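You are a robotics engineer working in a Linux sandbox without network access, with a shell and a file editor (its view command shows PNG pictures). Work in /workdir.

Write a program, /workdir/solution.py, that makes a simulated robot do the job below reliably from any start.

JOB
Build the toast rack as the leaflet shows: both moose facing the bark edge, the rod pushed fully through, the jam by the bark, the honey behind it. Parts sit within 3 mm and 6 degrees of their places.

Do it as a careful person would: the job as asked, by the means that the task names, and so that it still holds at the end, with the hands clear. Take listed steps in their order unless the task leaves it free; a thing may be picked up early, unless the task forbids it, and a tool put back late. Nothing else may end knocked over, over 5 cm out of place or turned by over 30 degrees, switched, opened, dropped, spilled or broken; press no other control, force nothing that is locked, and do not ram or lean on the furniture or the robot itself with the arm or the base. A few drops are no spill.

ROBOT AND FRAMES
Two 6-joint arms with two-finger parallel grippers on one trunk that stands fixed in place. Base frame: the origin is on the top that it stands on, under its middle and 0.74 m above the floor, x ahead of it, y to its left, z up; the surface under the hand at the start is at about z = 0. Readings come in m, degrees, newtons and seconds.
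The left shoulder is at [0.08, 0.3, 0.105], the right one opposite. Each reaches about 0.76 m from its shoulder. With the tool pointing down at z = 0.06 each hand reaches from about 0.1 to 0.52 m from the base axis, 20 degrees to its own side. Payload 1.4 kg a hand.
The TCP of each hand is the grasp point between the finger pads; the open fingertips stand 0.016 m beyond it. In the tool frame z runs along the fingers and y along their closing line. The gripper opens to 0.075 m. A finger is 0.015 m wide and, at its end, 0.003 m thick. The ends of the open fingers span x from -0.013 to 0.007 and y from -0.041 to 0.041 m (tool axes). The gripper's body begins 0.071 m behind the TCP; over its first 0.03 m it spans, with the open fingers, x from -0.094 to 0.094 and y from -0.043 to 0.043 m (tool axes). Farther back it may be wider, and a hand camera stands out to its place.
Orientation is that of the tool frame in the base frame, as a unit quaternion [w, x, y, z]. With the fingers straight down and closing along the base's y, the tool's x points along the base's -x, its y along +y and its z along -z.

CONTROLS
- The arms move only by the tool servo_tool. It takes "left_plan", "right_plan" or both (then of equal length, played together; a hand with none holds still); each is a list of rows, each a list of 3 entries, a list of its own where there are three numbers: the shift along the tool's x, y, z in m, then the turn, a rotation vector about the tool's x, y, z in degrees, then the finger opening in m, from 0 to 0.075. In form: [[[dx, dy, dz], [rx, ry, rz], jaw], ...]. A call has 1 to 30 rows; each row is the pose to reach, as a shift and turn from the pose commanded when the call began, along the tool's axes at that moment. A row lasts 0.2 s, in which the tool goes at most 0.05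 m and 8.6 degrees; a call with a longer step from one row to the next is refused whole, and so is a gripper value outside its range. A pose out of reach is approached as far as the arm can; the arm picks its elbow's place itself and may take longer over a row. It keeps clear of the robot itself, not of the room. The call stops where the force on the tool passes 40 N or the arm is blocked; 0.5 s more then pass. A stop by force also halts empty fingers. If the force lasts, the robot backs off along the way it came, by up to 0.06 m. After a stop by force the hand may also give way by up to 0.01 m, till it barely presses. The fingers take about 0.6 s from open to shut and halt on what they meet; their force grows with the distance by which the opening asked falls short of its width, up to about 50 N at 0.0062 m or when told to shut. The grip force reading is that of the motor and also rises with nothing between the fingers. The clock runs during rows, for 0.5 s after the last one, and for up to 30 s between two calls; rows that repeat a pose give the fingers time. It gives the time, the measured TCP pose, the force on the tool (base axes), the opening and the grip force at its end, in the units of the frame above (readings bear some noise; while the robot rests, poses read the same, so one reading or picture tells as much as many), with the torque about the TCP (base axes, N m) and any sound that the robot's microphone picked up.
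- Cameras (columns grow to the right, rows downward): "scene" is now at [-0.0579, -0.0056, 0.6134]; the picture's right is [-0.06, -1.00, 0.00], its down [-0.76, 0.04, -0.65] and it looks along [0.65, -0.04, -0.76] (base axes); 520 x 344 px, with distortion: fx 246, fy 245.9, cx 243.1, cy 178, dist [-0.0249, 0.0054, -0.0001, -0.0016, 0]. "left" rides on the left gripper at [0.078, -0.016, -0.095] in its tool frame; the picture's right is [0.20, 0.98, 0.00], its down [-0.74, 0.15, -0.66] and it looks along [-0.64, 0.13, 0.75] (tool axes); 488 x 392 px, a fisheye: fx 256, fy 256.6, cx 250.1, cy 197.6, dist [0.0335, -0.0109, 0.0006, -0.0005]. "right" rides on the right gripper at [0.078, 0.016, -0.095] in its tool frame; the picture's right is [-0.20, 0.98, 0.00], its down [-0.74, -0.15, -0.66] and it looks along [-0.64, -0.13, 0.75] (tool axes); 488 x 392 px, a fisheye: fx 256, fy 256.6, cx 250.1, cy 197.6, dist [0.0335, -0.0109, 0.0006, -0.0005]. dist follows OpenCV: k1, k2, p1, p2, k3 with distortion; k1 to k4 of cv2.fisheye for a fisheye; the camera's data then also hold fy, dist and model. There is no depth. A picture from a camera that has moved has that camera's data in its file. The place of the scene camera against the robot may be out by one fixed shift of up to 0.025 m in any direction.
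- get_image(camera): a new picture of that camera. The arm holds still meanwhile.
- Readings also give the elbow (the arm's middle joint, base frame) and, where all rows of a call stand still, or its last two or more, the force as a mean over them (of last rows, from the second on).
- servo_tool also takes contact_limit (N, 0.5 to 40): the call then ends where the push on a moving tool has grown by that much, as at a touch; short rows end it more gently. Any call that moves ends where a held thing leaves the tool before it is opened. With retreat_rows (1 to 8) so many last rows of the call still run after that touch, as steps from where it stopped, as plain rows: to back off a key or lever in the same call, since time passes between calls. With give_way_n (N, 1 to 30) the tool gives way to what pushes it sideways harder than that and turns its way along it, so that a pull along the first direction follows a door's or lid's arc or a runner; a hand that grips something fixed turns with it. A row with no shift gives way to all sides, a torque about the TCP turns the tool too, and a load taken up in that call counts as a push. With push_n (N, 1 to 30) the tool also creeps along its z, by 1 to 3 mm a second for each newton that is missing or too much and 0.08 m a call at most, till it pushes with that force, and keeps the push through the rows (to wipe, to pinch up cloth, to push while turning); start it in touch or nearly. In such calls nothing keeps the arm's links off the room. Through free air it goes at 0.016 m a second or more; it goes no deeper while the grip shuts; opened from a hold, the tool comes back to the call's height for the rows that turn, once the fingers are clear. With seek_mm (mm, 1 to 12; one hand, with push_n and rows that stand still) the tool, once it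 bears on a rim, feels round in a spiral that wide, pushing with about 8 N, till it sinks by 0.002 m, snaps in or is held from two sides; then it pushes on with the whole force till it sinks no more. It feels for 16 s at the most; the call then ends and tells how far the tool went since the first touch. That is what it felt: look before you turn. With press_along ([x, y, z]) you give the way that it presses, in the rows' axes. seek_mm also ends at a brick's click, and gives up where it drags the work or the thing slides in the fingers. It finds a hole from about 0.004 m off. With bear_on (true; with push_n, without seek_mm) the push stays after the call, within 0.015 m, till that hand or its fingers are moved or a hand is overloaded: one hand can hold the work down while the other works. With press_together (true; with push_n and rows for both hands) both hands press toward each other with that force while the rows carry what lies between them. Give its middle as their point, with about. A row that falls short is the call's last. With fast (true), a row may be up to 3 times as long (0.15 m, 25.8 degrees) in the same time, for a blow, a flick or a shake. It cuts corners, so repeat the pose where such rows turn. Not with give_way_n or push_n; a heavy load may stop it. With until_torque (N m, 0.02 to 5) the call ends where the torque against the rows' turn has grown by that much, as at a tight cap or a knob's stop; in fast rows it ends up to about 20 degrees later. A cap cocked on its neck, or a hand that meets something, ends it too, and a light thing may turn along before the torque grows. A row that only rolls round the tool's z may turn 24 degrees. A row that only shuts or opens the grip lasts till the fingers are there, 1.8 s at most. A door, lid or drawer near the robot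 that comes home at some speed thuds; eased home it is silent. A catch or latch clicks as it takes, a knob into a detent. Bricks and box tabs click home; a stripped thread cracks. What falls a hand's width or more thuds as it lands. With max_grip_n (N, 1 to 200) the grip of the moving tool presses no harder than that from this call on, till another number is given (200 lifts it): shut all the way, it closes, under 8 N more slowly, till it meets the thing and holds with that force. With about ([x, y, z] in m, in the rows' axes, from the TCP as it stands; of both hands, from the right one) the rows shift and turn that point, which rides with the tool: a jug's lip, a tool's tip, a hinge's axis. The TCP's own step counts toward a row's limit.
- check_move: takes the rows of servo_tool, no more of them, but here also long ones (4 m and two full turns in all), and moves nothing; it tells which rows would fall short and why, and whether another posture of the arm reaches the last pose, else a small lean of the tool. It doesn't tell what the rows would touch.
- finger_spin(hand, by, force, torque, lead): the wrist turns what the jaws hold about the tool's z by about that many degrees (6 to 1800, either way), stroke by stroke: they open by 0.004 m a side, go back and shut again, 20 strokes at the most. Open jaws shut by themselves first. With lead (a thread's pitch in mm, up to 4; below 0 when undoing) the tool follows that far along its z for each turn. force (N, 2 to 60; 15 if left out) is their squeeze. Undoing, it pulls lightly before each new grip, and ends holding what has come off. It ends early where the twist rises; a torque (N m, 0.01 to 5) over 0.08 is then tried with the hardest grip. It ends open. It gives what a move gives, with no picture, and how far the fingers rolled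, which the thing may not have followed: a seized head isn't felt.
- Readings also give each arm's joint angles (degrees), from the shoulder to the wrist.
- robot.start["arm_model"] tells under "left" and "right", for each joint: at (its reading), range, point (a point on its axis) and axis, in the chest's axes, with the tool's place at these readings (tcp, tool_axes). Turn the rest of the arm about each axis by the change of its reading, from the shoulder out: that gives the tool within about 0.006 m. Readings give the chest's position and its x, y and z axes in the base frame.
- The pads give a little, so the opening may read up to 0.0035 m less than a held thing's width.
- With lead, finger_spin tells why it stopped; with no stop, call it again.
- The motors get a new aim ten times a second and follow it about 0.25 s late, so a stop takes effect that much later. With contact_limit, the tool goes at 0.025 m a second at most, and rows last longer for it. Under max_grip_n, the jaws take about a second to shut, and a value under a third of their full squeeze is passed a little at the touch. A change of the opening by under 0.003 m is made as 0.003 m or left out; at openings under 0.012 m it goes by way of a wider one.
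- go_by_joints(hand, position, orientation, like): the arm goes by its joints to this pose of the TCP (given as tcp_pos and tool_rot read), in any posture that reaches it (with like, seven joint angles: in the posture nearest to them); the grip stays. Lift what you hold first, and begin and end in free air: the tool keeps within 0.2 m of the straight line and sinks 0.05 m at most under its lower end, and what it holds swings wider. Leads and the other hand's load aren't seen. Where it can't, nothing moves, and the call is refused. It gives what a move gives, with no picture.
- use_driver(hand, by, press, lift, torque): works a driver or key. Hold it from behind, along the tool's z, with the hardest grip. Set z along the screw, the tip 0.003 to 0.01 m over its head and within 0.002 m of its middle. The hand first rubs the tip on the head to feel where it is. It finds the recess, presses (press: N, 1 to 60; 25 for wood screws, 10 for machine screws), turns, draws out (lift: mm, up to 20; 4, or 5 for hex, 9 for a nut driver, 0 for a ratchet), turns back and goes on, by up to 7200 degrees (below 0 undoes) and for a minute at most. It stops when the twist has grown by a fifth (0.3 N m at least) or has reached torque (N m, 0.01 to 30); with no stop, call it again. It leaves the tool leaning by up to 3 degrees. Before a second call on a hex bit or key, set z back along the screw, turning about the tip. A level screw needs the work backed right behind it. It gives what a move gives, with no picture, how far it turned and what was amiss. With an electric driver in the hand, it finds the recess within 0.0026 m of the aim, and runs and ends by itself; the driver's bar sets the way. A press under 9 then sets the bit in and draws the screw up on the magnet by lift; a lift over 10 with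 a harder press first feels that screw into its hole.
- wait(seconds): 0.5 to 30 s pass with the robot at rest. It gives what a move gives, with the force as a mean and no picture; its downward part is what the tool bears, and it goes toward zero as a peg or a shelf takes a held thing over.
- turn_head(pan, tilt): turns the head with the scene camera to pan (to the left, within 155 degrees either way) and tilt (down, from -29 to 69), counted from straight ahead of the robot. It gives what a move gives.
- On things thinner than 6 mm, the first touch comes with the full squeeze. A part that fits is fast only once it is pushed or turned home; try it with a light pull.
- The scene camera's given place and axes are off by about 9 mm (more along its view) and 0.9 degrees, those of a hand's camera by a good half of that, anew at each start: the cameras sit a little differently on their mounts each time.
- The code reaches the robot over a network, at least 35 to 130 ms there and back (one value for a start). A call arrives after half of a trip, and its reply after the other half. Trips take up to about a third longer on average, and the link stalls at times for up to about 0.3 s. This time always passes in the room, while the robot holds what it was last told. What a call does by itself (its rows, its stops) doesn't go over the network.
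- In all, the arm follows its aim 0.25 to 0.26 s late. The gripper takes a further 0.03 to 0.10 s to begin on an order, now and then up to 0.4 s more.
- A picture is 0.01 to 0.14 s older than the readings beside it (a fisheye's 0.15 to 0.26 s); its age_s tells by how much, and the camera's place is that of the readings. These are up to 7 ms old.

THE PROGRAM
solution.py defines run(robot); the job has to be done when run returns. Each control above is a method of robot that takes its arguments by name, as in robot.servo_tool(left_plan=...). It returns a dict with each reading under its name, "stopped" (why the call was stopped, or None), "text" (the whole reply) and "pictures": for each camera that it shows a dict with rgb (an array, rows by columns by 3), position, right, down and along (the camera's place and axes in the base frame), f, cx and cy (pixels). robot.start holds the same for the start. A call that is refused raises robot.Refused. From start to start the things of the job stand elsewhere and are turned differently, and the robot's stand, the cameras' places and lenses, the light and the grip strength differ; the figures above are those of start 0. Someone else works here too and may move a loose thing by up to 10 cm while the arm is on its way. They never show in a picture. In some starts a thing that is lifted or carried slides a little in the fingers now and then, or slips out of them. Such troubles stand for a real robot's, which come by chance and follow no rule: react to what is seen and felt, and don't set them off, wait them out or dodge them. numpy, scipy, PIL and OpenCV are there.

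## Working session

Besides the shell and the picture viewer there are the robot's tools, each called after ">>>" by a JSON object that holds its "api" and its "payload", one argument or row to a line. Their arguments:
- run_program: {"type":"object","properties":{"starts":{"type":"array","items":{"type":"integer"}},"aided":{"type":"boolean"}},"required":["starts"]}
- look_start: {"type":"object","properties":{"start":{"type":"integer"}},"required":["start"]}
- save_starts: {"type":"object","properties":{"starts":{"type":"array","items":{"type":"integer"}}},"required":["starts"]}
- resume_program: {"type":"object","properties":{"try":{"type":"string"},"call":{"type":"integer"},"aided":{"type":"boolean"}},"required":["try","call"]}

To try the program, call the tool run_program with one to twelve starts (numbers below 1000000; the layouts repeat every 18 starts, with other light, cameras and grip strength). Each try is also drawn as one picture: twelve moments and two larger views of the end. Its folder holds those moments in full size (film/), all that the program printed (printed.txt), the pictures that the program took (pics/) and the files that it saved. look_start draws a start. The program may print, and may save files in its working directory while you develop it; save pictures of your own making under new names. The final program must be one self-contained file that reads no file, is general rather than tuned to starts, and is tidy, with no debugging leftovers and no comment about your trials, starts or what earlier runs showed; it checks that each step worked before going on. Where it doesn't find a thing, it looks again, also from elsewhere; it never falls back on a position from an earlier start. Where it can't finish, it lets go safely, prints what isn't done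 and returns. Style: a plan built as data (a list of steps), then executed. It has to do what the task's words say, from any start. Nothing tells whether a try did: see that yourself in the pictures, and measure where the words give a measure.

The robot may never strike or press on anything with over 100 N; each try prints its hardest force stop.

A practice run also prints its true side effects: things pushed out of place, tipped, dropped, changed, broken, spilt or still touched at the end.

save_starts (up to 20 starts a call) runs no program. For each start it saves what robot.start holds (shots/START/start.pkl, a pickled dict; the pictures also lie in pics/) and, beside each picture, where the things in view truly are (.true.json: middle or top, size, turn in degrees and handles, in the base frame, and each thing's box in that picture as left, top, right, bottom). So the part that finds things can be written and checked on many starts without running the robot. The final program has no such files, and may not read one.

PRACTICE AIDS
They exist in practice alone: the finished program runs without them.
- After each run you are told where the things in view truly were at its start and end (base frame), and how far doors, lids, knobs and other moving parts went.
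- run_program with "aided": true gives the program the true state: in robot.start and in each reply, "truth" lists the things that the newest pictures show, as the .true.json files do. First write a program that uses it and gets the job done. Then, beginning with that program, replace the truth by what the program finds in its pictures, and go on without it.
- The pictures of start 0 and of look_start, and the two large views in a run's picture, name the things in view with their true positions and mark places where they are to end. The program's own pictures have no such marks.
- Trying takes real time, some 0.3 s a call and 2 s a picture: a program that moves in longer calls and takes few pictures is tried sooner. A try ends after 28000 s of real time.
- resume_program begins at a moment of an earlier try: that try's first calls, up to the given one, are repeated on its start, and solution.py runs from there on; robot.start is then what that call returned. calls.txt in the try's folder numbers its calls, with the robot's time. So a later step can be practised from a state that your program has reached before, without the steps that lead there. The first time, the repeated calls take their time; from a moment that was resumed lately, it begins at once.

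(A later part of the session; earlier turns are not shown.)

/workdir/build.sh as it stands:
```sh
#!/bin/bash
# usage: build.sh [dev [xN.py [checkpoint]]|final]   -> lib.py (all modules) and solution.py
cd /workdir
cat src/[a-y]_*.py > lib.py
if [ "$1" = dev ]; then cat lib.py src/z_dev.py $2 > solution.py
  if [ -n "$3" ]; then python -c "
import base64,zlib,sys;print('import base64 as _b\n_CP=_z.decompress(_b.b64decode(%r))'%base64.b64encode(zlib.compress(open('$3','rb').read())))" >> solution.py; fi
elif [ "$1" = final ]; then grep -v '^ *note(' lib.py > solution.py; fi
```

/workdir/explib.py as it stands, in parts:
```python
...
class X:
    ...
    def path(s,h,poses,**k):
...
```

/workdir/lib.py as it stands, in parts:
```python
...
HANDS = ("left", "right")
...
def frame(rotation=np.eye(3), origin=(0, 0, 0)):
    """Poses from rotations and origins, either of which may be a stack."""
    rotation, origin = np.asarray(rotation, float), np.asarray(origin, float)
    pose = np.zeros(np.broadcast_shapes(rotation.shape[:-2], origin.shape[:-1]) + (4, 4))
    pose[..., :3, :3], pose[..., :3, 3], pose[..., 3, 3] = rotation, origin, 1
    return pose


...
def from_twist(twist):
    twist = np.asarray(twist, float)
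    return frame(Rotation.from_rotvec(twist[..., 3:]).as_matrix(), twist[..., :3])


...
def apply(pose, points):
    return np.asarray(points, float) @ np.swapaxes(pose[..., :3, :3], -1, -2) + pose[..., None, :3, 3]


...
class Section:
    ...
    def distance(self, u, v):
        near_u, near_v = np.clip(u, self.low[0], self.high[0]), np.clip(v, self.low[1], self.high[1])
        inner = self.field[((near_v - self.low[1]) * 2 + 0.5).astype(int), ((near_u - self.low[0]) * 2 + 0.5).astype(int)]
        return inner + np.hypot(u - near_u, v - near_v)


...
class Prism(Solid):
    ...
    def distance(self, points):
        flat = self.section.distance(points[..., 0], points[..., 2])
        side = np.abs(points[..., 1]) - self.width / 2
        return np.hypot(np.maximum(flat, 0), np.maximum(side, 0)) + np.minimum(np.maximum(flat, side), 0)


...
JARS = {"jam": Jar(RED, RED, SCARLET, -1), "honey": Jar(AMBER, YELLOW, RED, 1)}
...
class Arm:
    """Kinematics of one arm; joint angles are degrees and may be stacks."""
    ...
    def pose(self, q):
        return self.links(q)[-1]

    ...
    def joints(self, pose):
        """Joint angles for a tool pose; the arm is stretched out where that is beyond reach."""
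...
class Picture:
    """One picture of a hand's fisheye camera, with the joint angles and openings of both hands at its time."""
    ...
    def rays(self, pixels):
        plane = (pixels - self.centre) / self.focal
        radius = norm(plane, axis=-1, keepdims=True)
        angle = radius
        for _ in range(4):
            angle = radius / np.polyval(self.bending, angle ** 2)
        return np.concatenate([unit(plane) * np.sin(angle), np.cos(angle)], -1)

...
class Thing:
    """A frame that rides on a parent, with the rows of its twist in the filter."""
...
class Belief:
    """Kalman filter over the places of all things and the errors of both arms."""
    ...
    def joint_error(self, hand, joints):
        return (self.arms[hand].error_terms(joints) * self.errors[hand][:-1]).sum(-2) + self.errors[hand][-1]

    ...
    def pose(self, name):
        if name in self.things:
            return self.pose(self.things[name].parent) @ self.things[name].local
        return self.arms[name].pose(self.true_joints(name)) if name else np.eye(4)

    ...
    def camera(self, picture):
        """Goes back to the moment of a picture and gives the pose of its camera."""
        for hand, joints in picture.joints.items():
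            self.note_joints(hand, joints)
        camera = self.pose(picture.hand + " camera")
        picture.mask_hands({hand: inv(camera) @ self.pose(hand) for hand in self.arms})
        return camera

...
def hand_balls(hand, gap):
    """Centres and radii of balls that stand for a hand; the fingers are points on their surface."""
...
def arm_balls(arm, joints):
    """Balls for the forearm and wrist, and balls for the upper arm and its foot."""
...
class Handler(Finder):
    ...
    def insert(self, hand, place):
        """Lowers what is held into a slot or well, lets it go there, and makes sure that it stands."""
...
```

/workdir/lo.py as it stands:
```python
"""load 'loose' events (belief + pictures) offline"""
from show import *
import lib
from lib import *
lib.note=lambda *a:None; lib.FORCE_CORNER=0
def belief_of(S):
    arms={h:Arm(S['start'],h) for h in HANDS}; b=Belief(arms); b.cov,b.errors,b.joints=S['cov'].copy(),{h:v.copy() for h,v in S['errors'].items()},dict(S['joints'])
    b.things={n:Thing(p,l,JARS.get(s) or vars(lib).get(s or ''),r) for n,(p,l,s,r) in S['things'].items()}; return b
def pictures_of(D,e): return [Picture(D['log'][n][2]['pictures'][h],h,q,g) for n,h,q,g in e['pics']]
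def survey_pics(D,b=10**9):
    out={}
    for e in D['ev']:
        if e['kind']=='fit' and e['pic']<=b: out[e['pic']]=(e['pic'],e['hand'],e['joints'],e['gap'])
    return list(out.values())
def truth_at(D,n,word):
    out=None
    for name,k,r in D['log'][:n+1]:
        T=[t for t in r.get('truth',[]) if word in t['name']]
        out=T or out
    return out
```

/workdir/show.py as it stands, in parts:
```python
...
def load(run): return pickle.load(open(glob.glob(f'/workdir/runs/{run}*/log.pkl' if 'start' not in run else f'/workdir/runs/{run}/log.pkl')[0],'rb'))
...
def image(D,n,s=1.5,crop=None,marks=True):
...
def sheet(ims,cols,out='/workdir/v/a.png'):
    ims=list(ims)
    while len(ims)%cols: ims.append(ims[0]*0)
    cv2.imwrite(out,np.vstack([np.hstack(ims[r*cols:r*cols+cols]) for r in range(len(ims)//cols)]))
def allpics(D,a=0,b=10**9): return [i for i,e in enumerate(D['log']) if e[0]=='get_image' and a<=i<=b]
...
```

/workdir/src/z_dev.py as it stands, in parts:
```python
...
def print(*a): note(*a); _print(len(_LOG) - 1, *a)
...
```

View /workdir/v/a.png

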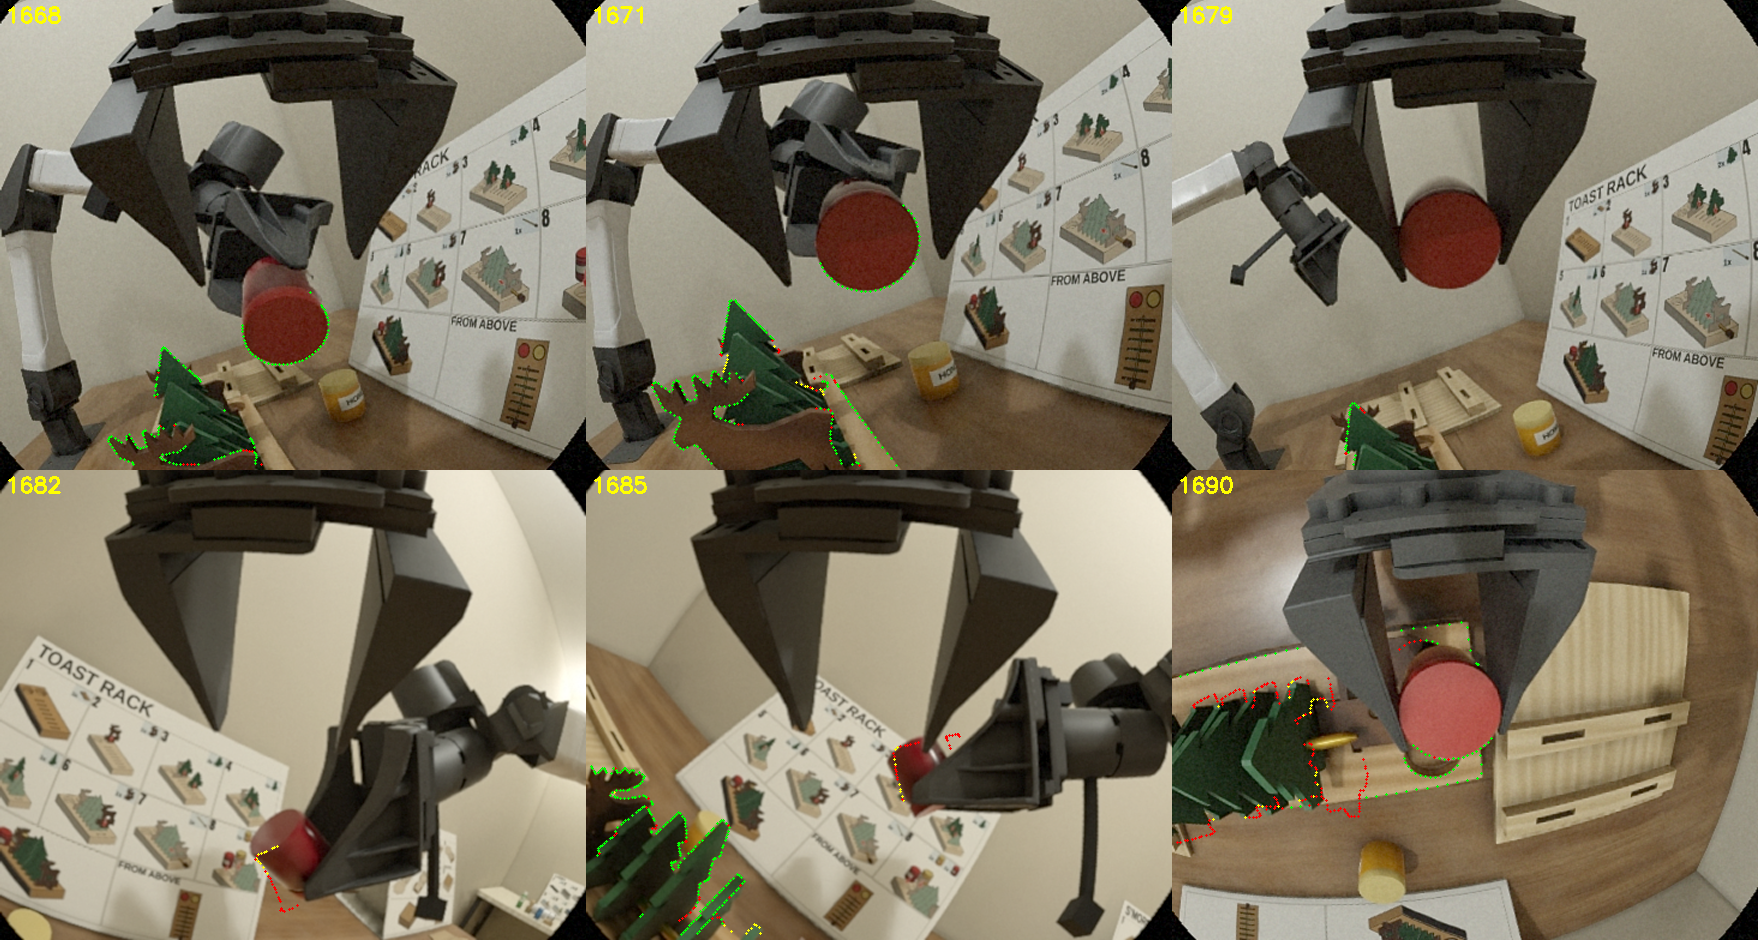

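```bash
cd /workdir && cat cpl.py | head -20; cat > t32.py <<'E'
import pickle
from lib import *
from show import load
np.set_printoptions(precision=0,suppress=True,linewidth=200)
D=load('028_start105'); S=pickle.load(open('runs/028_start105/cp_trouble_1632.pkl','rb'))
arms={h:Arm(S['start'],h) for h in HANDS}; b=Belief(arms); b.cov,b.errors,b.joints=S['cov'],S['errors'],S['joints']
b.things={n:Thing(p,l,JARS.get(s) or globals().get(s or ''),r) for n,(p,l,s,r) in S['things'].items()}
print({n:(t.parent,b.pose(n)[:3,3]) for n,t in b.things.items() if 'camera' not in n}, S['attrs']['missing'])
P=lambda r,h:frame(Rotation.from_quat(np.roll(r[h+'_tool_rot'],-1)).as_matrix(),np.array(r[h+'_tcp_pos'])*1000)
arm=arms['right']; last=P(D['log'][1686][2],'right')
for n in (1687,1688):
    rows=D['log'][n][1]['right_plan']; poses=last@from_twist([np.r_[np.array(r[0])*1000,np.radians(r[1])] for r in rows]); last=poses[-1]
    for p in poses[::3]:
        q=arm.joints(p); q=q+b.joint_error('right',q); H=hand_balls('right',41); tool=np.c_[apply(arm.pose(q),H[:,:3]),H[:,3]]; fore,upper=arm_balls(arm,q)
        d=[b.distance(x[:,:3],['jam'])-x[:,3] for x in (tool,fore,upper)]
        print(n,q,p[:3,3],[round(x.min()) for x in d],H[d[0].argmin()],d[1].argmin(),fore[d[1].argmin()])
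    print('reached',P(D['log'][n][2],'right')[:3,3],'asked',last[:3,3])
E
python t32.py
```

```text
"""load a checkpoint into a fake robot"""
from fake import *
import glob
lib.note=lambda *a:None
def restore(path,cls=None):
    S=pickle.load(open(glob.glob(path)[0],'rb')); cls=cls or Builder; n=int(path.split('start')[1].split('/')[0])%18
    j=cls.__new__(cls); j.stroke=[]; j.last_seen={}; j.__dict__.update(S['attrs']); j.album=[]; j.rng=np.random.default_rng(0); f=j.robot=Fake(n)
    j.arms={h:Arm(S['start'],h) for h in HANDS}; b=j.belief=Belief(j.arms); b.cov,b.errors,b.joints=S['cov'],S['errors'],S['joints']
    b.things={n:Thing(p,l,JARS.get(s) or vars(lib).get(s or ''),r) for n,(p,l,s,r) in S['things'].items()}
    for h in HANDS:
        f.P[h]=j.arms[h].pose(j.joints[h]); f.r[h+'_tcp_pos']=f.P[h][:3,3]/1000; f.r[h+'_tool_rot']=np.roll(Rotation.from_matrix(f.P[h][:3,:3]).as_quat(),1); f.r[h+'_finger_gap']=j.gap[h]/1000; f.K[h]=j.mount[h]
    return j
{'block': (None, array([316., 125.,  34.])), 'moose board': (None, array([341., 393.,  -0.])), 'second moose': ('block', array([314., 167.,  34.])), 'fir board': (None, array([ 321., -163.,   -0.])), 'second small fir': ('block', array([322.,  38.,  34.])), 'first medium fir': ('block', array([320.,  64.,  34.])), 'second medium fir': ('block', array([317., 116.,  34.])), 'leaflet': (None, array([532.,  85.,   0.])), 'honey': (None, array([467., 161.,  23.])), 'first small fir': ('block', array([315., 141.,  34.])), 'tall fir': ('block', array([319.,  90.,  34.])), 'first moose': ('block', array([323.,  12.,  34.])), 'rod': ('block', array([322.,   7.,  46.])), 'jam': ('right', array([285., 219., 111.]))} {'block'}
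1687 [-29.  17.  72.  52. 134.  33.] [395.  -2. 223.] [118, 248, -48] [ 7. 23. 15.  0.] 10 [ 399. -109.  362.   42.]
1687 [-35.  19.  67.  52. 123.  44.] [409.  16. 228.] [122, 246, -48] [ 7. 23. 15.  0.] 10 [385. -75. 376.  42.]
1687 [-41.  21.  61.  53. 110.  58.] [421.  38. 245.] [133, 240, -48] [ 7. 23. 15.  0.] 10 [363. -37. 392.  42.]
1687 [-47.  27.  57.  53.  96.  68.] [431.  62. 230.] [119, 197, -48] [-5. 23. 15.  0.] 10 [348.  12. 374.  42.]
1687 [-54.  35.  55.  54.  80.  74.] [435.  85. 180.] [62, 127, -48] [-48.  44. -50.   0.] 10 [334.  72. 318.  42.]
1687 [-61.  44.  53.  54.  65.  81.] [419. 113. 144.] [18, 78, -48] [-31.  36. -85.  19.] 10 [298. 126. 264.  42.]
1687 [-66.  47.  52.  55.  59.  87.] [397. 135. 136.] [6, 80, -48] [-79.  36. -85.  19.] 10 [265. 151. 243.  42.]
1687 [-68.  48.  51.  56.  55.  90.] [382. 148. 132.] [2, 77, -48] [-79.  36. -85.  19.] 10 [245. 164. 231.  42.]
1687 [-71.  50.  51.  57.  51.  93.] [367. 160. 129.] [-2, 73, -48] [-47.  23. -31.   0.] 10 [225. 175. 219.  42.]
1687 [-73.  52.  50.  57.  48.  96.] [352. 171. 126.] [2, 71, -48] [-38.  22. -21.   0.] 10 [205. 184. 208.  42.]
reached [357. 177. 177.] asked [342. 178. 124.]
1688 [-76.  53.  50.  58.  44.  99.] [337. 182. 123.] [-2, 79, -48] [-31.  32. -21.   0.] 10 [185. 192. 197.  42.]
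1688 [-78.  55.  49.  58.  41. 102.] [321. 192. 120.] [-1, 94, -48] [ -6.  32. -22.   0.] 10 [165. 199. 187.  42.]
1688 [-80.  56.  49.  58.  38. 105.] [304. 202. 118.] [6, 112, -48] [ -7.  35. -29.   0.] 10 [145. 205. 176.  42.]
1688 [-83.  58.  48.  59.  34. 108.] [283. 213. 115.] [20, 121, -48] [  7.  32. -22.   0.] 10 [121. 211. 163.  42.]
reached [279. 223. 160.] asked [283. 213. 115.]
```

```bash
cd /workdir && cat t17.py; python show.py 028_start100 notes 105 480 | cut -c1-120 | head -14; python show.py 028_start100 notes 1985 2370 | grep -v "False$" | cut -c1-170 | head -24; python show.py 028_start102 notes 635 700 | cut -c1-120 | head -5; python - <<'E'
import sys; sys.path.insert(0,'/workdir')
from show import *
D=load('028_start100'); E=load('028_start102')
sheet([image(D,n,1.2,marks=False) for n in allpics(D,109,200)[:3]]+[image(E,n,1.2,marks=False) for n in allpics(E,636,700)[:3]],3)
E
```

```text
from lo import *
D=load(sys.argv[1]); ids=[int(x) for x in sys.argv[2:]]; ims=[]
for e in D['ev']:
    if e['kind']=='loose' and e['n'] in ids:
        b=belief_of(e['state']); pics=pictures_of(D,e); name=e['name']; R=[]
        for place,sigma,bonus,about in (jar_guesses if name in JARS else flat_guesses)(b,pics,name,e['near']):
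            t=b.copy(); t.put(name,*place,sigma,PARTS[name],about); g=t.pose(name); sh=[round(float(t.observe(p,name,.3)),2) for p in pics]
            print(e['n'],place.parent,round(bonus,2),sh,t.middle(name),t.pose(name)[:3,2].round(2).tolist()); R.append((np.mean(sh)+bonus,t))
        t=max(R,key=lambda r:r[0])[1]
        for p,(n,*_) in zip(pics,e['pics']):
            cam=t.camera(p); pose=inv(cam)@t.pose(name); o=t.unhidden(name,cam[:3,3])(p.outline(PARTS[name],pose),np.zeros(6)); im=(255*(p.rgb[...,::-1]/255)**.7).astype(np.uint8); m=p.project(apply(pose,[PARTS[name].middle]))[0]
            im=cv2.warpAffine(im,np.array([[2,0,200-2*m[0]],[0,2,200-2*m[1]]]),(400,400))
            if len(o.points):
                for x in p.trace(o,pose)[0]: cv2.circle(im,tuple(np.round((x-m)*2+200).astype(int).tolist()),1,(0,255,255),-1)
            ims.append(np.ascontiguousarray(im[::-1,::-1]))
sheet(ims,3)
108 # DROP first moose [397.7 201.9 160.8]
108 # Setback at 'set a moose into slot 1, facing the bark': the first moose slipped out of the left hand
126 # loose first moose [468.6 116.8  25. ] False
135 # loose first moose [327.5 136.3  25. ] False
144 # loose first moose [423.9 271.   25. ] False
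159 # loose first moose [371.1 255.6  25. ] False
168 # loose first moose [483.6 263.6  25. ] False
177 # loose first moose [332.1  89.8  25. ] False
192 # loose first moose [431.1 231.7  25. ] False
201 # loose first moose [527.1 225.   25. ] False
201 # loose first moose [168. 268.  25.] False
210 # loose first moose [217.7 366.8  25. ] False
210 # loose first moose [157.  267.5  25. ] False
219 # loose first moose [540.8 221.2  25. ] False
2226 # STOP 6 (left hand): the arm was blocked (forearm on something out []
2226 # Setback at 'set a moose into slot 1, facing the bark': the left hand met something on its way
2253 # loose first moose [388.3  93.5  25. ] True [456.4 105.8  35.4] [ 0.9  0.5 -0. ] [ 0.4 -0.7 -0.7] None
2253 # take first moose 1 left [  5.9   0.  -12.1] [0.6 0.  0.8] 6.0 None
2257 # before ['first moose']
2260 # at ['first moose'] [ 2.   1.3 -2.5 -0.1 -0.1 -0.1]
2261 # shut 5.3
2263 # pass (array([420.8, -18.1, 154.1]), array([ 0.,  0., 49.]), array([ 0.4,  0. , -0.9]), 'block')
2270 # before ['first moose']
2273 # at ['first moose'] [ 2.   1.  -1.3 -0.3  0.4 -0.1]
2274 # shut 4.9
2287 # second opinion True [ 3.1  0.2  0.3  0.1 -0.7 -0.3]
2291 # way in ['block', 'first moose']
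2294 # hover -1 0 [-1.2 -1.6 -0.9 -0.6  0.3 -0.1]
2297 # hover -1 0 [-0.5 -0.4 -0.3 -0.1  0.1  0.4]
2298 # down 4.21 [-0.9, -1.2, -0.1]
2299 # upright [ 0.4 -0.5  1.7  0.2 -0.2 -0.3] [-0.5, 0.1, 0.7]
2299 # height 1.67
2303 # placed first moose ['first moose'] [-0.1 -0.   0.7 -0.1 -0.1  0. ]
2303 # take second small fir 1 right [ 0.  0. 70.] [ 0.3  0.  -1. ] 6.0 block
2307 # before ['second small fir']
2310 # at ['second small fir'] [-0.3 -0.3 -2.1  0.1 -0.1  0.2]
2311 # shut 4.9
2315 # way in ['block', 'second small fir']
635 # DROP jam [306.1 145.2  77.4]
635 # Setback at 'set the jam into the well by the bark': the jam slipped out of the left hand
653 # loose jam [314.2 137.   25. ] False
662 # loose jam [388.6 116.8  25. ] False
671 # loose jam [366.1 154.2  25. ] False
```

View /workdir/v/a.png

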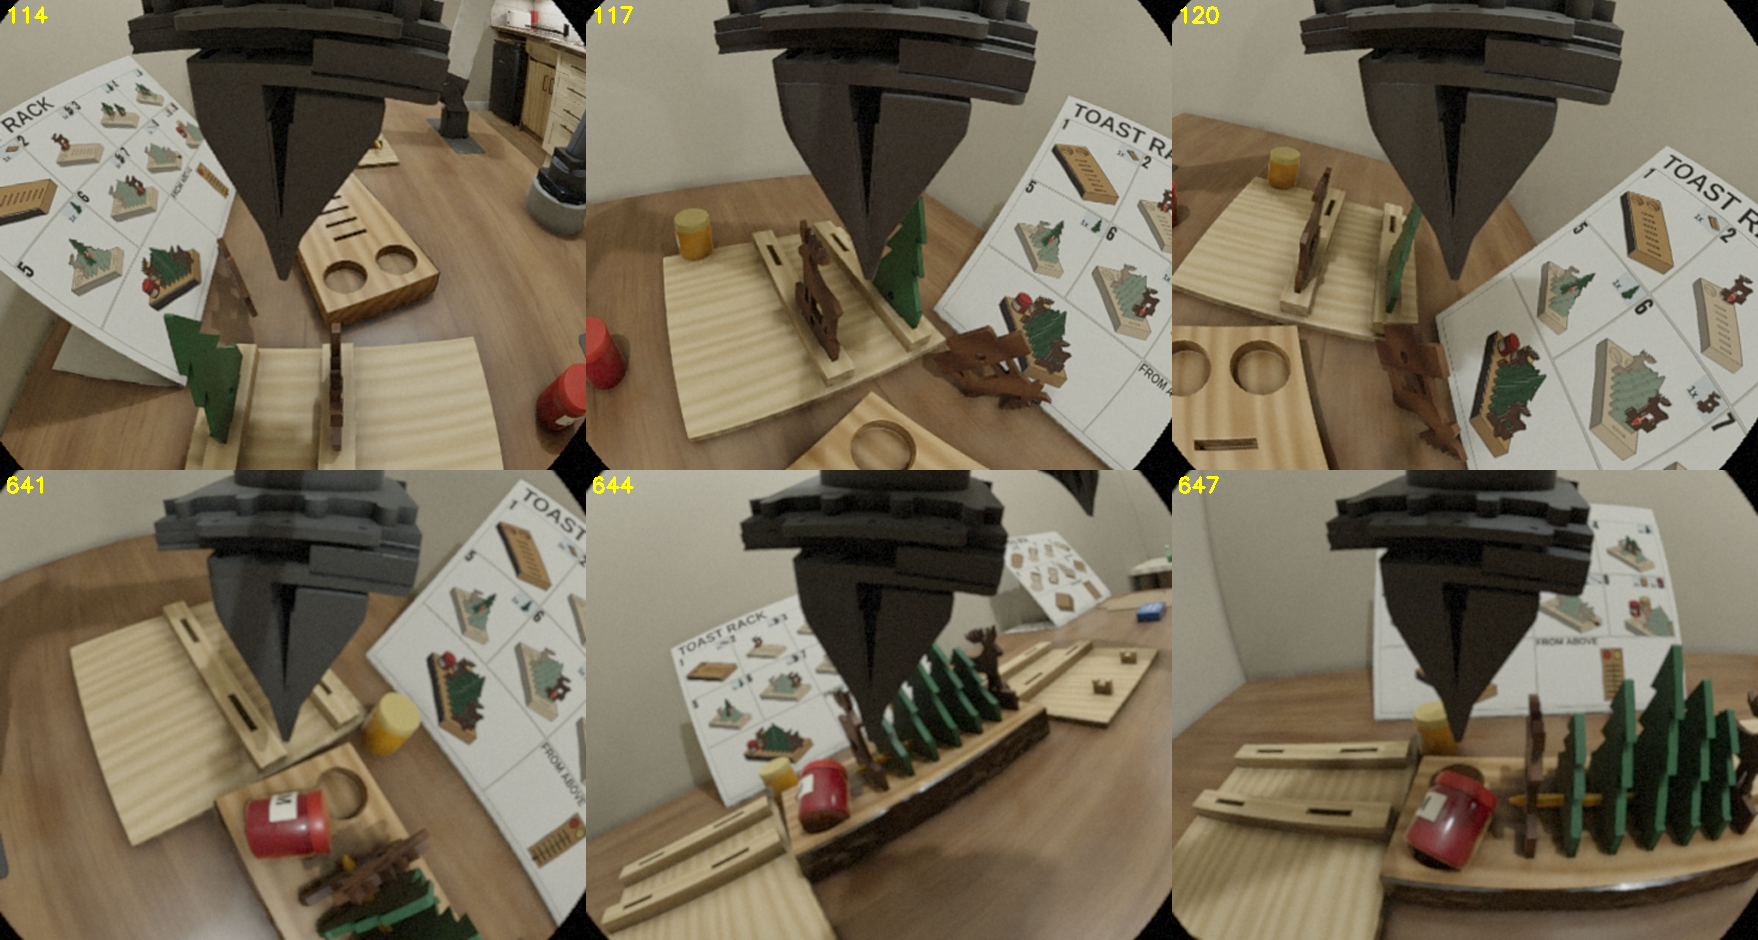

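```bash
cd /workdir && ./build.sh; python t17.py 028_start100 126 2253; python - <<'E'
import sys; sys.path.insert(0,'/workdir')
from show import *
D=load('028_start100')
print([(e['n'],e['near'][:2].round().tolist()) for e in D['ev'] if e['kind']=='loose' and np.linalg.norm(e['near'][:2]-(460,110))<60][:12]); print(D['log'][2226][2]['stopped'],D['log'][2226][2]['left_tcp_pos'],D['log'][2226][2]['left_joint angles'],D['log'][2226][2]['right_tcp_pos'])
E
```

```text
126 None 0.0 [0.0, 0.0, 0.0] [475.6 131.2  31.6] [0.83, -0.56, 0.03]
126 None -0.0 [0.0, 0.0, 0.0] [475.6 131.3  32.5] [0.82, -0.58, 0.05]
126 None -0.01 [0.0, 0.0, 0.0] [475.7 130.8  46.4] [0.75, -0.58, 0.31]
126 None -0.01 [0.0, 0.0, 0.0] [476.2 129.6  46.6] [0.76, -0.58, 0.29]
2253 None 0.0 [0.67, 0.83, 0.84] [456.4 105.8  35.4] [0.37, -0.65, -0.66]
2253 None -0.0 [0.0, 0.81, 0.85] [458.8 106.7  34.2] [0.36, -0.66, -0.66]
2253 None -0.04 [0.78, 0.79, 0.81] [455.1 104.8  39. ] [0.37, -0.66, -0.65]
2253 None -0.04 [0.0, 0.33, 0.49] [461.3 108.7  33.5] [0.22, -0.76, -0.61]
[(126, [469.0, 117.0]), (301, [455.0, 150.0]), (514, [452.0, 142.0]), (873, [463.0, 113.0]), (915, [463.0, 157.0]), (1266, [465.0, 117.0]), (1425, [421.0, 137.0]), (1634, [463.0, 116.0]), (1797, [456.0, 149.0]), (1999, [457.0, 109.0])]
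stopped in row 6 (left hand): the arm was blocked (forearm on something outside); the commanded pose is now the measured one [0.1915, 0.536, 0.1744] [-66.6, -1.5, 0.0, 94.2, 78.1, 70.1, -46.2] [0.2799, -0.3693, 0.2316]
```

View /workdir/v/a.png

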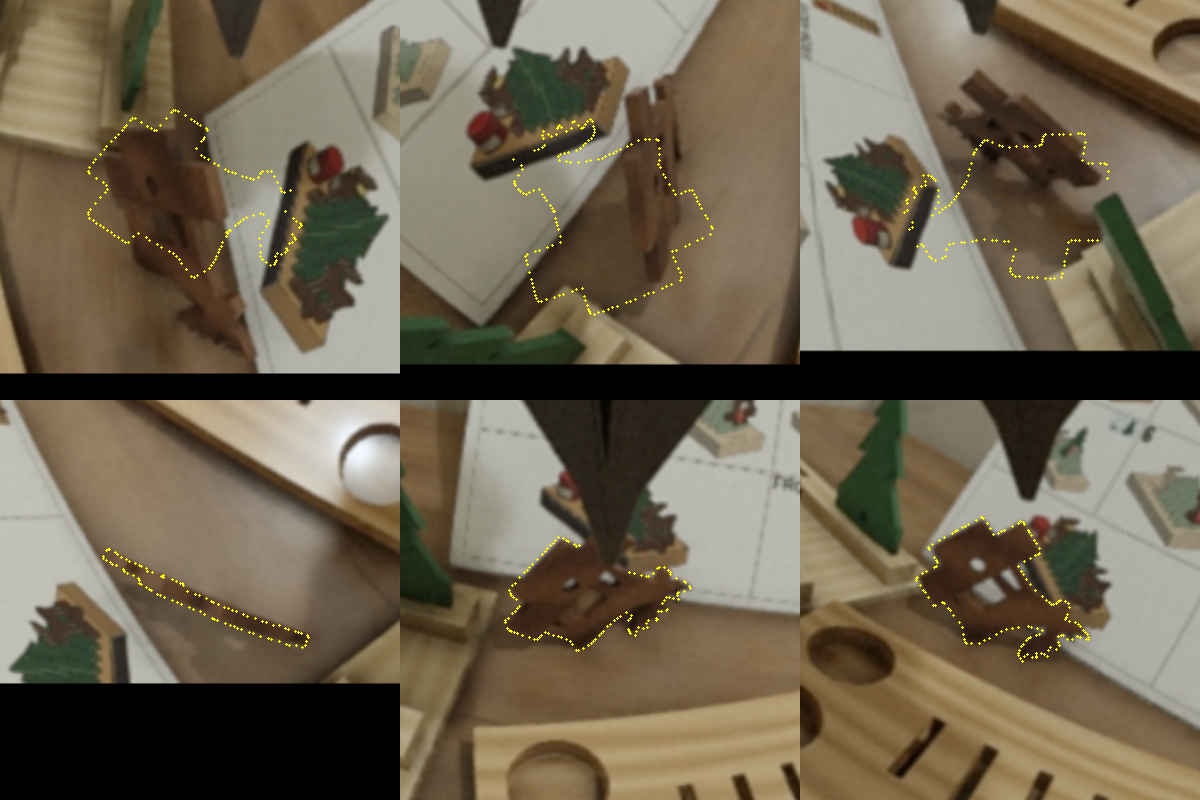

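```bash
cd /workdir && cat lo.py; python - <<'E'
import sys; sys.path.insert(0,'/workdir')
from show import *
D=load('028_start100')
for n in range(2222,2229):
    name,k,r=D['log'][n]
    if name=='servo_tool': h=list(k)[0][:-5]; print(n,h,len(k[h+'_plan']),r[h+'_ft_force'],r[h+'_tcp_pos'],r[h+'_joint angles'],r[h+'_elbow'],np.array(k[h+'_plan'][5][0])*1000,np.array(k[h+'_plan'][-1][0])*1000)
P=allpics(D,2200,2226)[-2:]
im=cv2.imread('runs/028_start100/film.png'); print(im.shape); im=im[-im.shape[0]*2//5:]; im=cv2.resize(im,(1460,im.shape[0]*1460//im.shape[1]))
cv2.imwrite('v/a.png',np.vstack([im,np.hstack([image(D,n,1.5,marks=False) for n in P])[:,:1460]]))
E
```

```text
"""load 'loose' events (belief + pictures) offline"""
from show import *
import lib
from lib import *
lib.note=lambda *a:None; lib.FORCE_CORNER=0
def belief_of(S):
    arms={h:Arm(S['start'],h) for h in HANDS}; b=Belief(arms); b.cov,b.errors,b.joints=S['cov'].copy(),{h:v.copy() for h,v in S['errors'].items()},dict(S['joints'])
    b.things={n:Thing(p,l,JARS.get(s) or vars(lib).get(s or ''),r) for n,(p,l,s,r) in S['things'].items()}; return b
def pictures_of(D,e): return [Picture(D['log'][n][2]['pictures'][h],h,q,g) for n,h,q,g in e['pics']]
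def survey_pics(D,b=10**9):
    out={}
    for e in D['ev']:
        if e['kind']=='fit' and e['pic']<=b: out[e['pic']]=(e['pic'],e['hand'],e['joints'],e['gap'])
    return list(out.values())
def truth_at(D,n,word):
    out=None
    for name,k,r in D['log'][:n+1]:
        T=[t for t in r.get('truth',[]) if word in t['name']]
        out=T or out
    return out
2223 left 19 [-1.6, -3.2, -0.3] [0.2202, 0.5232, 0.18] [-61.9, 1.4, 0.0, 90.6, 78.5, 71.8, -22.4] [0.072, 0.3231, 0.3689] [ 8.7 17.6 -4.9] [-7.7 16.  -4.7]
2226 left 13 [0.6, -0.1, 1.0] [0.1915, 0.536, 0.1744] [-66.6, -1.5, 0.0, 94.2, 78.1, 70.1, -46.2] [0.0651, 0.312, 0.369] [ 16.9  53.7 -12.9] [ 26.4 100.9 -31.1]Traceback (most recent call last):
  File "<stdin>", line 6, in <module>
IndexError: list index out of range
```

```bash
cd /workdir && python - <<'E'
import sys; sys.path.insert(0,'/workdir')
from show import *
D=load('028_start100')
P=allpics(D,2200,2240)
ims=[image(D,n,1.0,marks=False) for n in P[-8:]]
sc=D['log'][0][2]['pictures']['scene']['rgb'][:,:,::-1]; ims[0]=cv2.resize(sc,(488,392))
sheet(ims,4)
E
```

```text
(no output)
```

View /workdir/v/a.png

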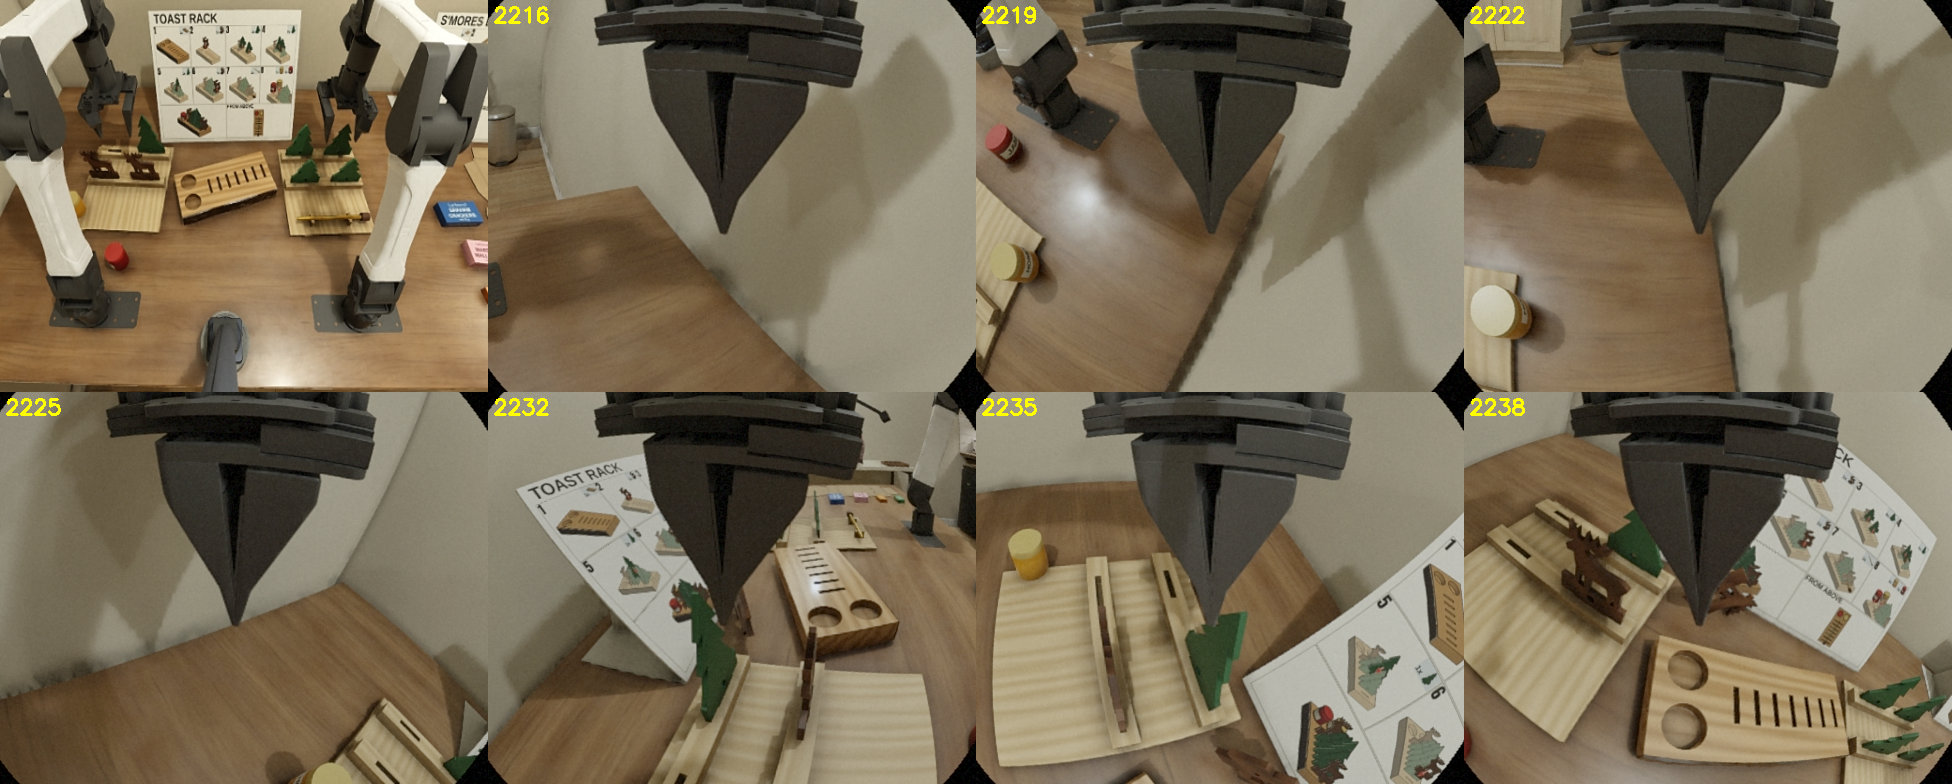

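```bash
cd /workdir && cat > t33.py <<'E'
from lo import *
D=load('028_start100')
e=[e for e in D['ev'] if e['kind']=='loose' and 2215<e['n']<2226][-1]; b=belief_of(e['state']); P={p[0]:p for p in survey_pics(D)}
for n,pts in ((2219,[(1280-976,140),(1180-976,370)]),(2222,[(1712-1464,240),(1733-1464,380)]),(2225,[(20,695-392),(335,587-392)])):
    _,h,q,g=P[n]; p=Picture(D['log'][n][2]['pictures'][h],h,q,g); c=b.camera(p)
    for u,v in pts:
        r=c[:3,:3]@p.rays(np.array([487.-u,391.-v])); print(n,c[:3,3]-r*c[2,3]/r[2])
print(b.pose('block')[:3,3],b.pose('moose board')[:3,3],b.pose('fir board')[:3,3],e['state']['attrs']['fence'])
q=np.array([66.6*-1,-1.5,94.2,78.1,70.1,-46.2]); r=D['log'][2226][2]; pose=frame(Rotation.from_quat(np.roll(r['left_tool_rot'],-1)).as_matrix(),np.array(r['left_tcp_pos'])*1000)
q=b.arms['left'].joints(pose); q=q+b.joint_error('left',q); H=hand_balls('left',0); print('hand reaches y',(apply(b.arms['left'].pose(q),H[:,:3])[:,1]+H[:,3]).max(),(arm_balls(b.arms['left'],q)[0]@[0,1,0,1]).max())
import json
for n in range(18):
    T=json.load(open(glob.glob(f'shots/{n}/pics/*scene*.true.json')[0])); T=T if isinstance(T,list) else list(T.values())[0] if isinstance(list(T.values())[0],list) else T
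    g=lambda w:[round(t['middle'][1]*1000) for t in T if w in t['name'] and 'middle' in t]
    print(n,g('cracker'),g('leaflet'),g('moose parts'),g('maple'),g('jar'),end=' | ')
E
python t33.py
```

```text
2219 [-55.3 627.3   0. ]
2219 [287.9 633.9   0. ]
2222 [180.5 628.4   0. ]
2222 [349.  626.4   0. ]
2225 [ 84.2 629.6   0. ]
2225 [665.1 613.8   0. ]
[343.6   5.7  33.8] [351.7 288.6  -1. ] [ 349.3 -276.3   -0.9] [568.7   4.9]
hand reaches y 617.3043051158116 594.5014057296348Traceback (most recent call last):
  File "/workdir/t33.py", line 15, in <module>
    print(n,g('cracker'),g('leaflet'),g('moose parts'),g('maple'),g('jar'),end=' | ')
            ~^^^^^^^^^^^
  File "/workdir/t33.py", line 14, in <lambda>
    g=lambda w:[round(t['middle'][1]*1000) for t in T if w in t['name'] and 'middle' in t]
                                                              ~^^^^^^^^
TypeError: string indices must be integers, not 'str'
```

```bash
cd /workdir && python - <<'E'
import json,glob
for n in range(18):
    T=json.load(open(glob.glob(f'shots/{n}/pics/*scene*.true.json')[0]))
    if isinstance(T,dict): T=next(v for v in T.values() if isinstance(v,list) and v and isinstance(v[0],dict))
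    g=lambda w:[round(t['middle'][1]*1000) for t in T if w in t['name'] and 'middle' in t]
    print(n,g('cracker'),g('leaflet'),g('moose parts'),g('maple'),g('jar'))
E
```

```text
0 [] [] [] [] []
1 [] [] [] [] []
2 [] [] [] [] []
3 [] [] [] [] []
4 [] [] [] [] []
5 [] [] [] [] []
6 [] [] [] [] []
7 [] [] [] [] []
8 [] [] [] [] []
9 [] [] [] [] []
10 [] [] [] [] []
11 [] [] [] [] []
12 [] [] [] [] []
13 [] [] [] [] []
14 [] [] [] [] []
15 [] [] [] [] []
16 [] [] [] [] []
17 [] [] [] [] []
```

```bash
cd /workdir && cat fake.py | head -30; head -c 400 $(ls shots/1/pics/*scene*.true.json)
```

```text
"""kinematic stand-in for planning tests"""
import pickle,sys,time,numpy as np, lib
from lib import *
from feas import truth
np.set_printoptions(precision=1,suppress=True,linewidth=200)
class Fake:
    class Refused(Exception): pass
    def __init__(s,n):
        s.start=pickle.load(open(f'shots/{n}/start.pkl','rb')); s.r=dict(s.start); s.rows=0; s.calls=0; s.pics=0
        s.P={h:frame(Rotation.from_quat(np.roll(s.r[h+'_tool_rot'],-1)).as_matrix(),np.array(s.r[h+'_tcp_pos'])*1000) for h in HANDS}
        s.K={h:inv(s.P[h])@camera_pose(s.start['pictures'][h]) for h in HANDS}; s.width=lambda h:0.006
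    def servo_tool(s,**k):
        s.calls+=1
        for h in HANDS:
            rows=k.get(h+'_plan')
            if rows:
                assert len(rows)<=30; M=[np.eye(4)]+[from_twist(np.r_[np.array(r[0])*1000,np.radians(r[1])]) for r in rows]
                d=to_twist(inv(np.array(M[:-1]))@np.array(M[1:])); assert norm(d[:,:3],axis=1).max()<50 and np.degrees(norm(d[:,3:],axis=1)).max()<8.6,d
                s.P[h]=s.P[h]@M[-1]; s.r[h+'_tcp_pos']=s.P[h][:3,3]/1000; s.r[h+'_tool_rot']=np.roll(Rotation.from_matrix(s.P[h][:3,:3]).as_quat(),1); s.r[h+'_finger_gap']=max(rows[-1][2],s.width(h)); s.rows+=len(rows)
        return dict(s.r)
    def wait(s,seconds): s.calls+=1; return dict(s.r)
    def get_image(s,camera):
        s.pics+=1; C=s.P[camera]@s.K[camera]; return {'pictures':{camera:dict(s.start['pictures'][camera],position=C[:3,3]/1000,right=C[:3,0],down=C[:3,1],along=C[:3,2])}}
def furnish(j,n,jars=True):
    T={t['name']:t for t in truth(n)}; b=j.belief; sg=spread(.1,.1)
    P=lambda n,z:shift(*np.array(T[n]['centre'][:2])*1000,z)@turn('z',T[n]['yaw']+90)
    b.put('block',None,P('slotted maple block',34),sg,BLOCK)
    for name,t in (('moose board','moose parts board'),('fir board','fir parts board')):
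        b.put(name,None,P(t,0),sg,BOARD)
        for part,(shape,local) in PACKING[name].items(): b.put(part,name,local,sg,shape)
{"time_s": 0.0, "things": [{"name": "slotted maple block", "centre": [0.275, 0.168, 0.017], "size": [0.265, 0.122, 0.034], "yaw": -97.0, "tilt": 0, "foot_top_z": [0.0, 0.034], "box": [188, 146, 302, 227]}, {"name": "moose end panel", "centre": [0.29, 0.498, 0.065], "size": [0.08, 0.006, 0.104], "yaw": -90.0, "tilt": 0, "foot_top_z": [0.013, 0.116], "box": [122, 123, 149, 149]}, {"name": "small fir
```

```bash
cd /workdir && ls src && wc -l src/*.py && cat build.sh && cat e0.py
```

```text
a_kit.py
b_arm.py
c_see.py
d_belief.py
e_find.py
f_move.py
g_look.py
h_hold.py
i_grips.py
j_build.py
k_run.py
z_dev.py
   318 src/a_kit.py
   110 src/b_arm.py
   154 src/c_see.py
   170 src/d_belief.py
   203 src/e_find.py
   245 src/f_move.py
   305 src/g_look.py
   294 src/h_hold.py
   208 src/i_grips.py
   171 src/j_build.py
    43 src/k_run.py
    97 src/z_dev.py
  2318 total
#!/bin/bash
# usage: build.sh [dev [xN.py [checkpoint]]|final]   -> lib.py (all modules) and solution.py
cd /workdir
cat src/[a-y]_*.py > lib.py
if [ "$1" = dev ]; then cat lib.py src/z_dev.py $2 > solution.py
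  if [ -n "$3" ]; then python -c "
import base64,zlib,sys;print('import base64 as _b\n_CP=_z.decompress(_b.b64decode(%r))'%base64.b64encode(zlib.compress(open('$3','rb').read())))" >> solution.py; fi
elif [ "$1" = final ]; then grep -v '^ *note(' lib.py > solution.py; fi
def sub(f,a,b):
    s=open('src/'+f).read(); assert s.count(a)==1,(f,a,s.count(a)); open('src/'+f,'w').write(s.replace(a,b))
def between(f,a,b,new):
    s=open('src/'+f).read(); i=s.index(a); k=s.index(b,i) if b else len(s); open('src/'+f,'w').write(s[:i]+new+s[k:])
```

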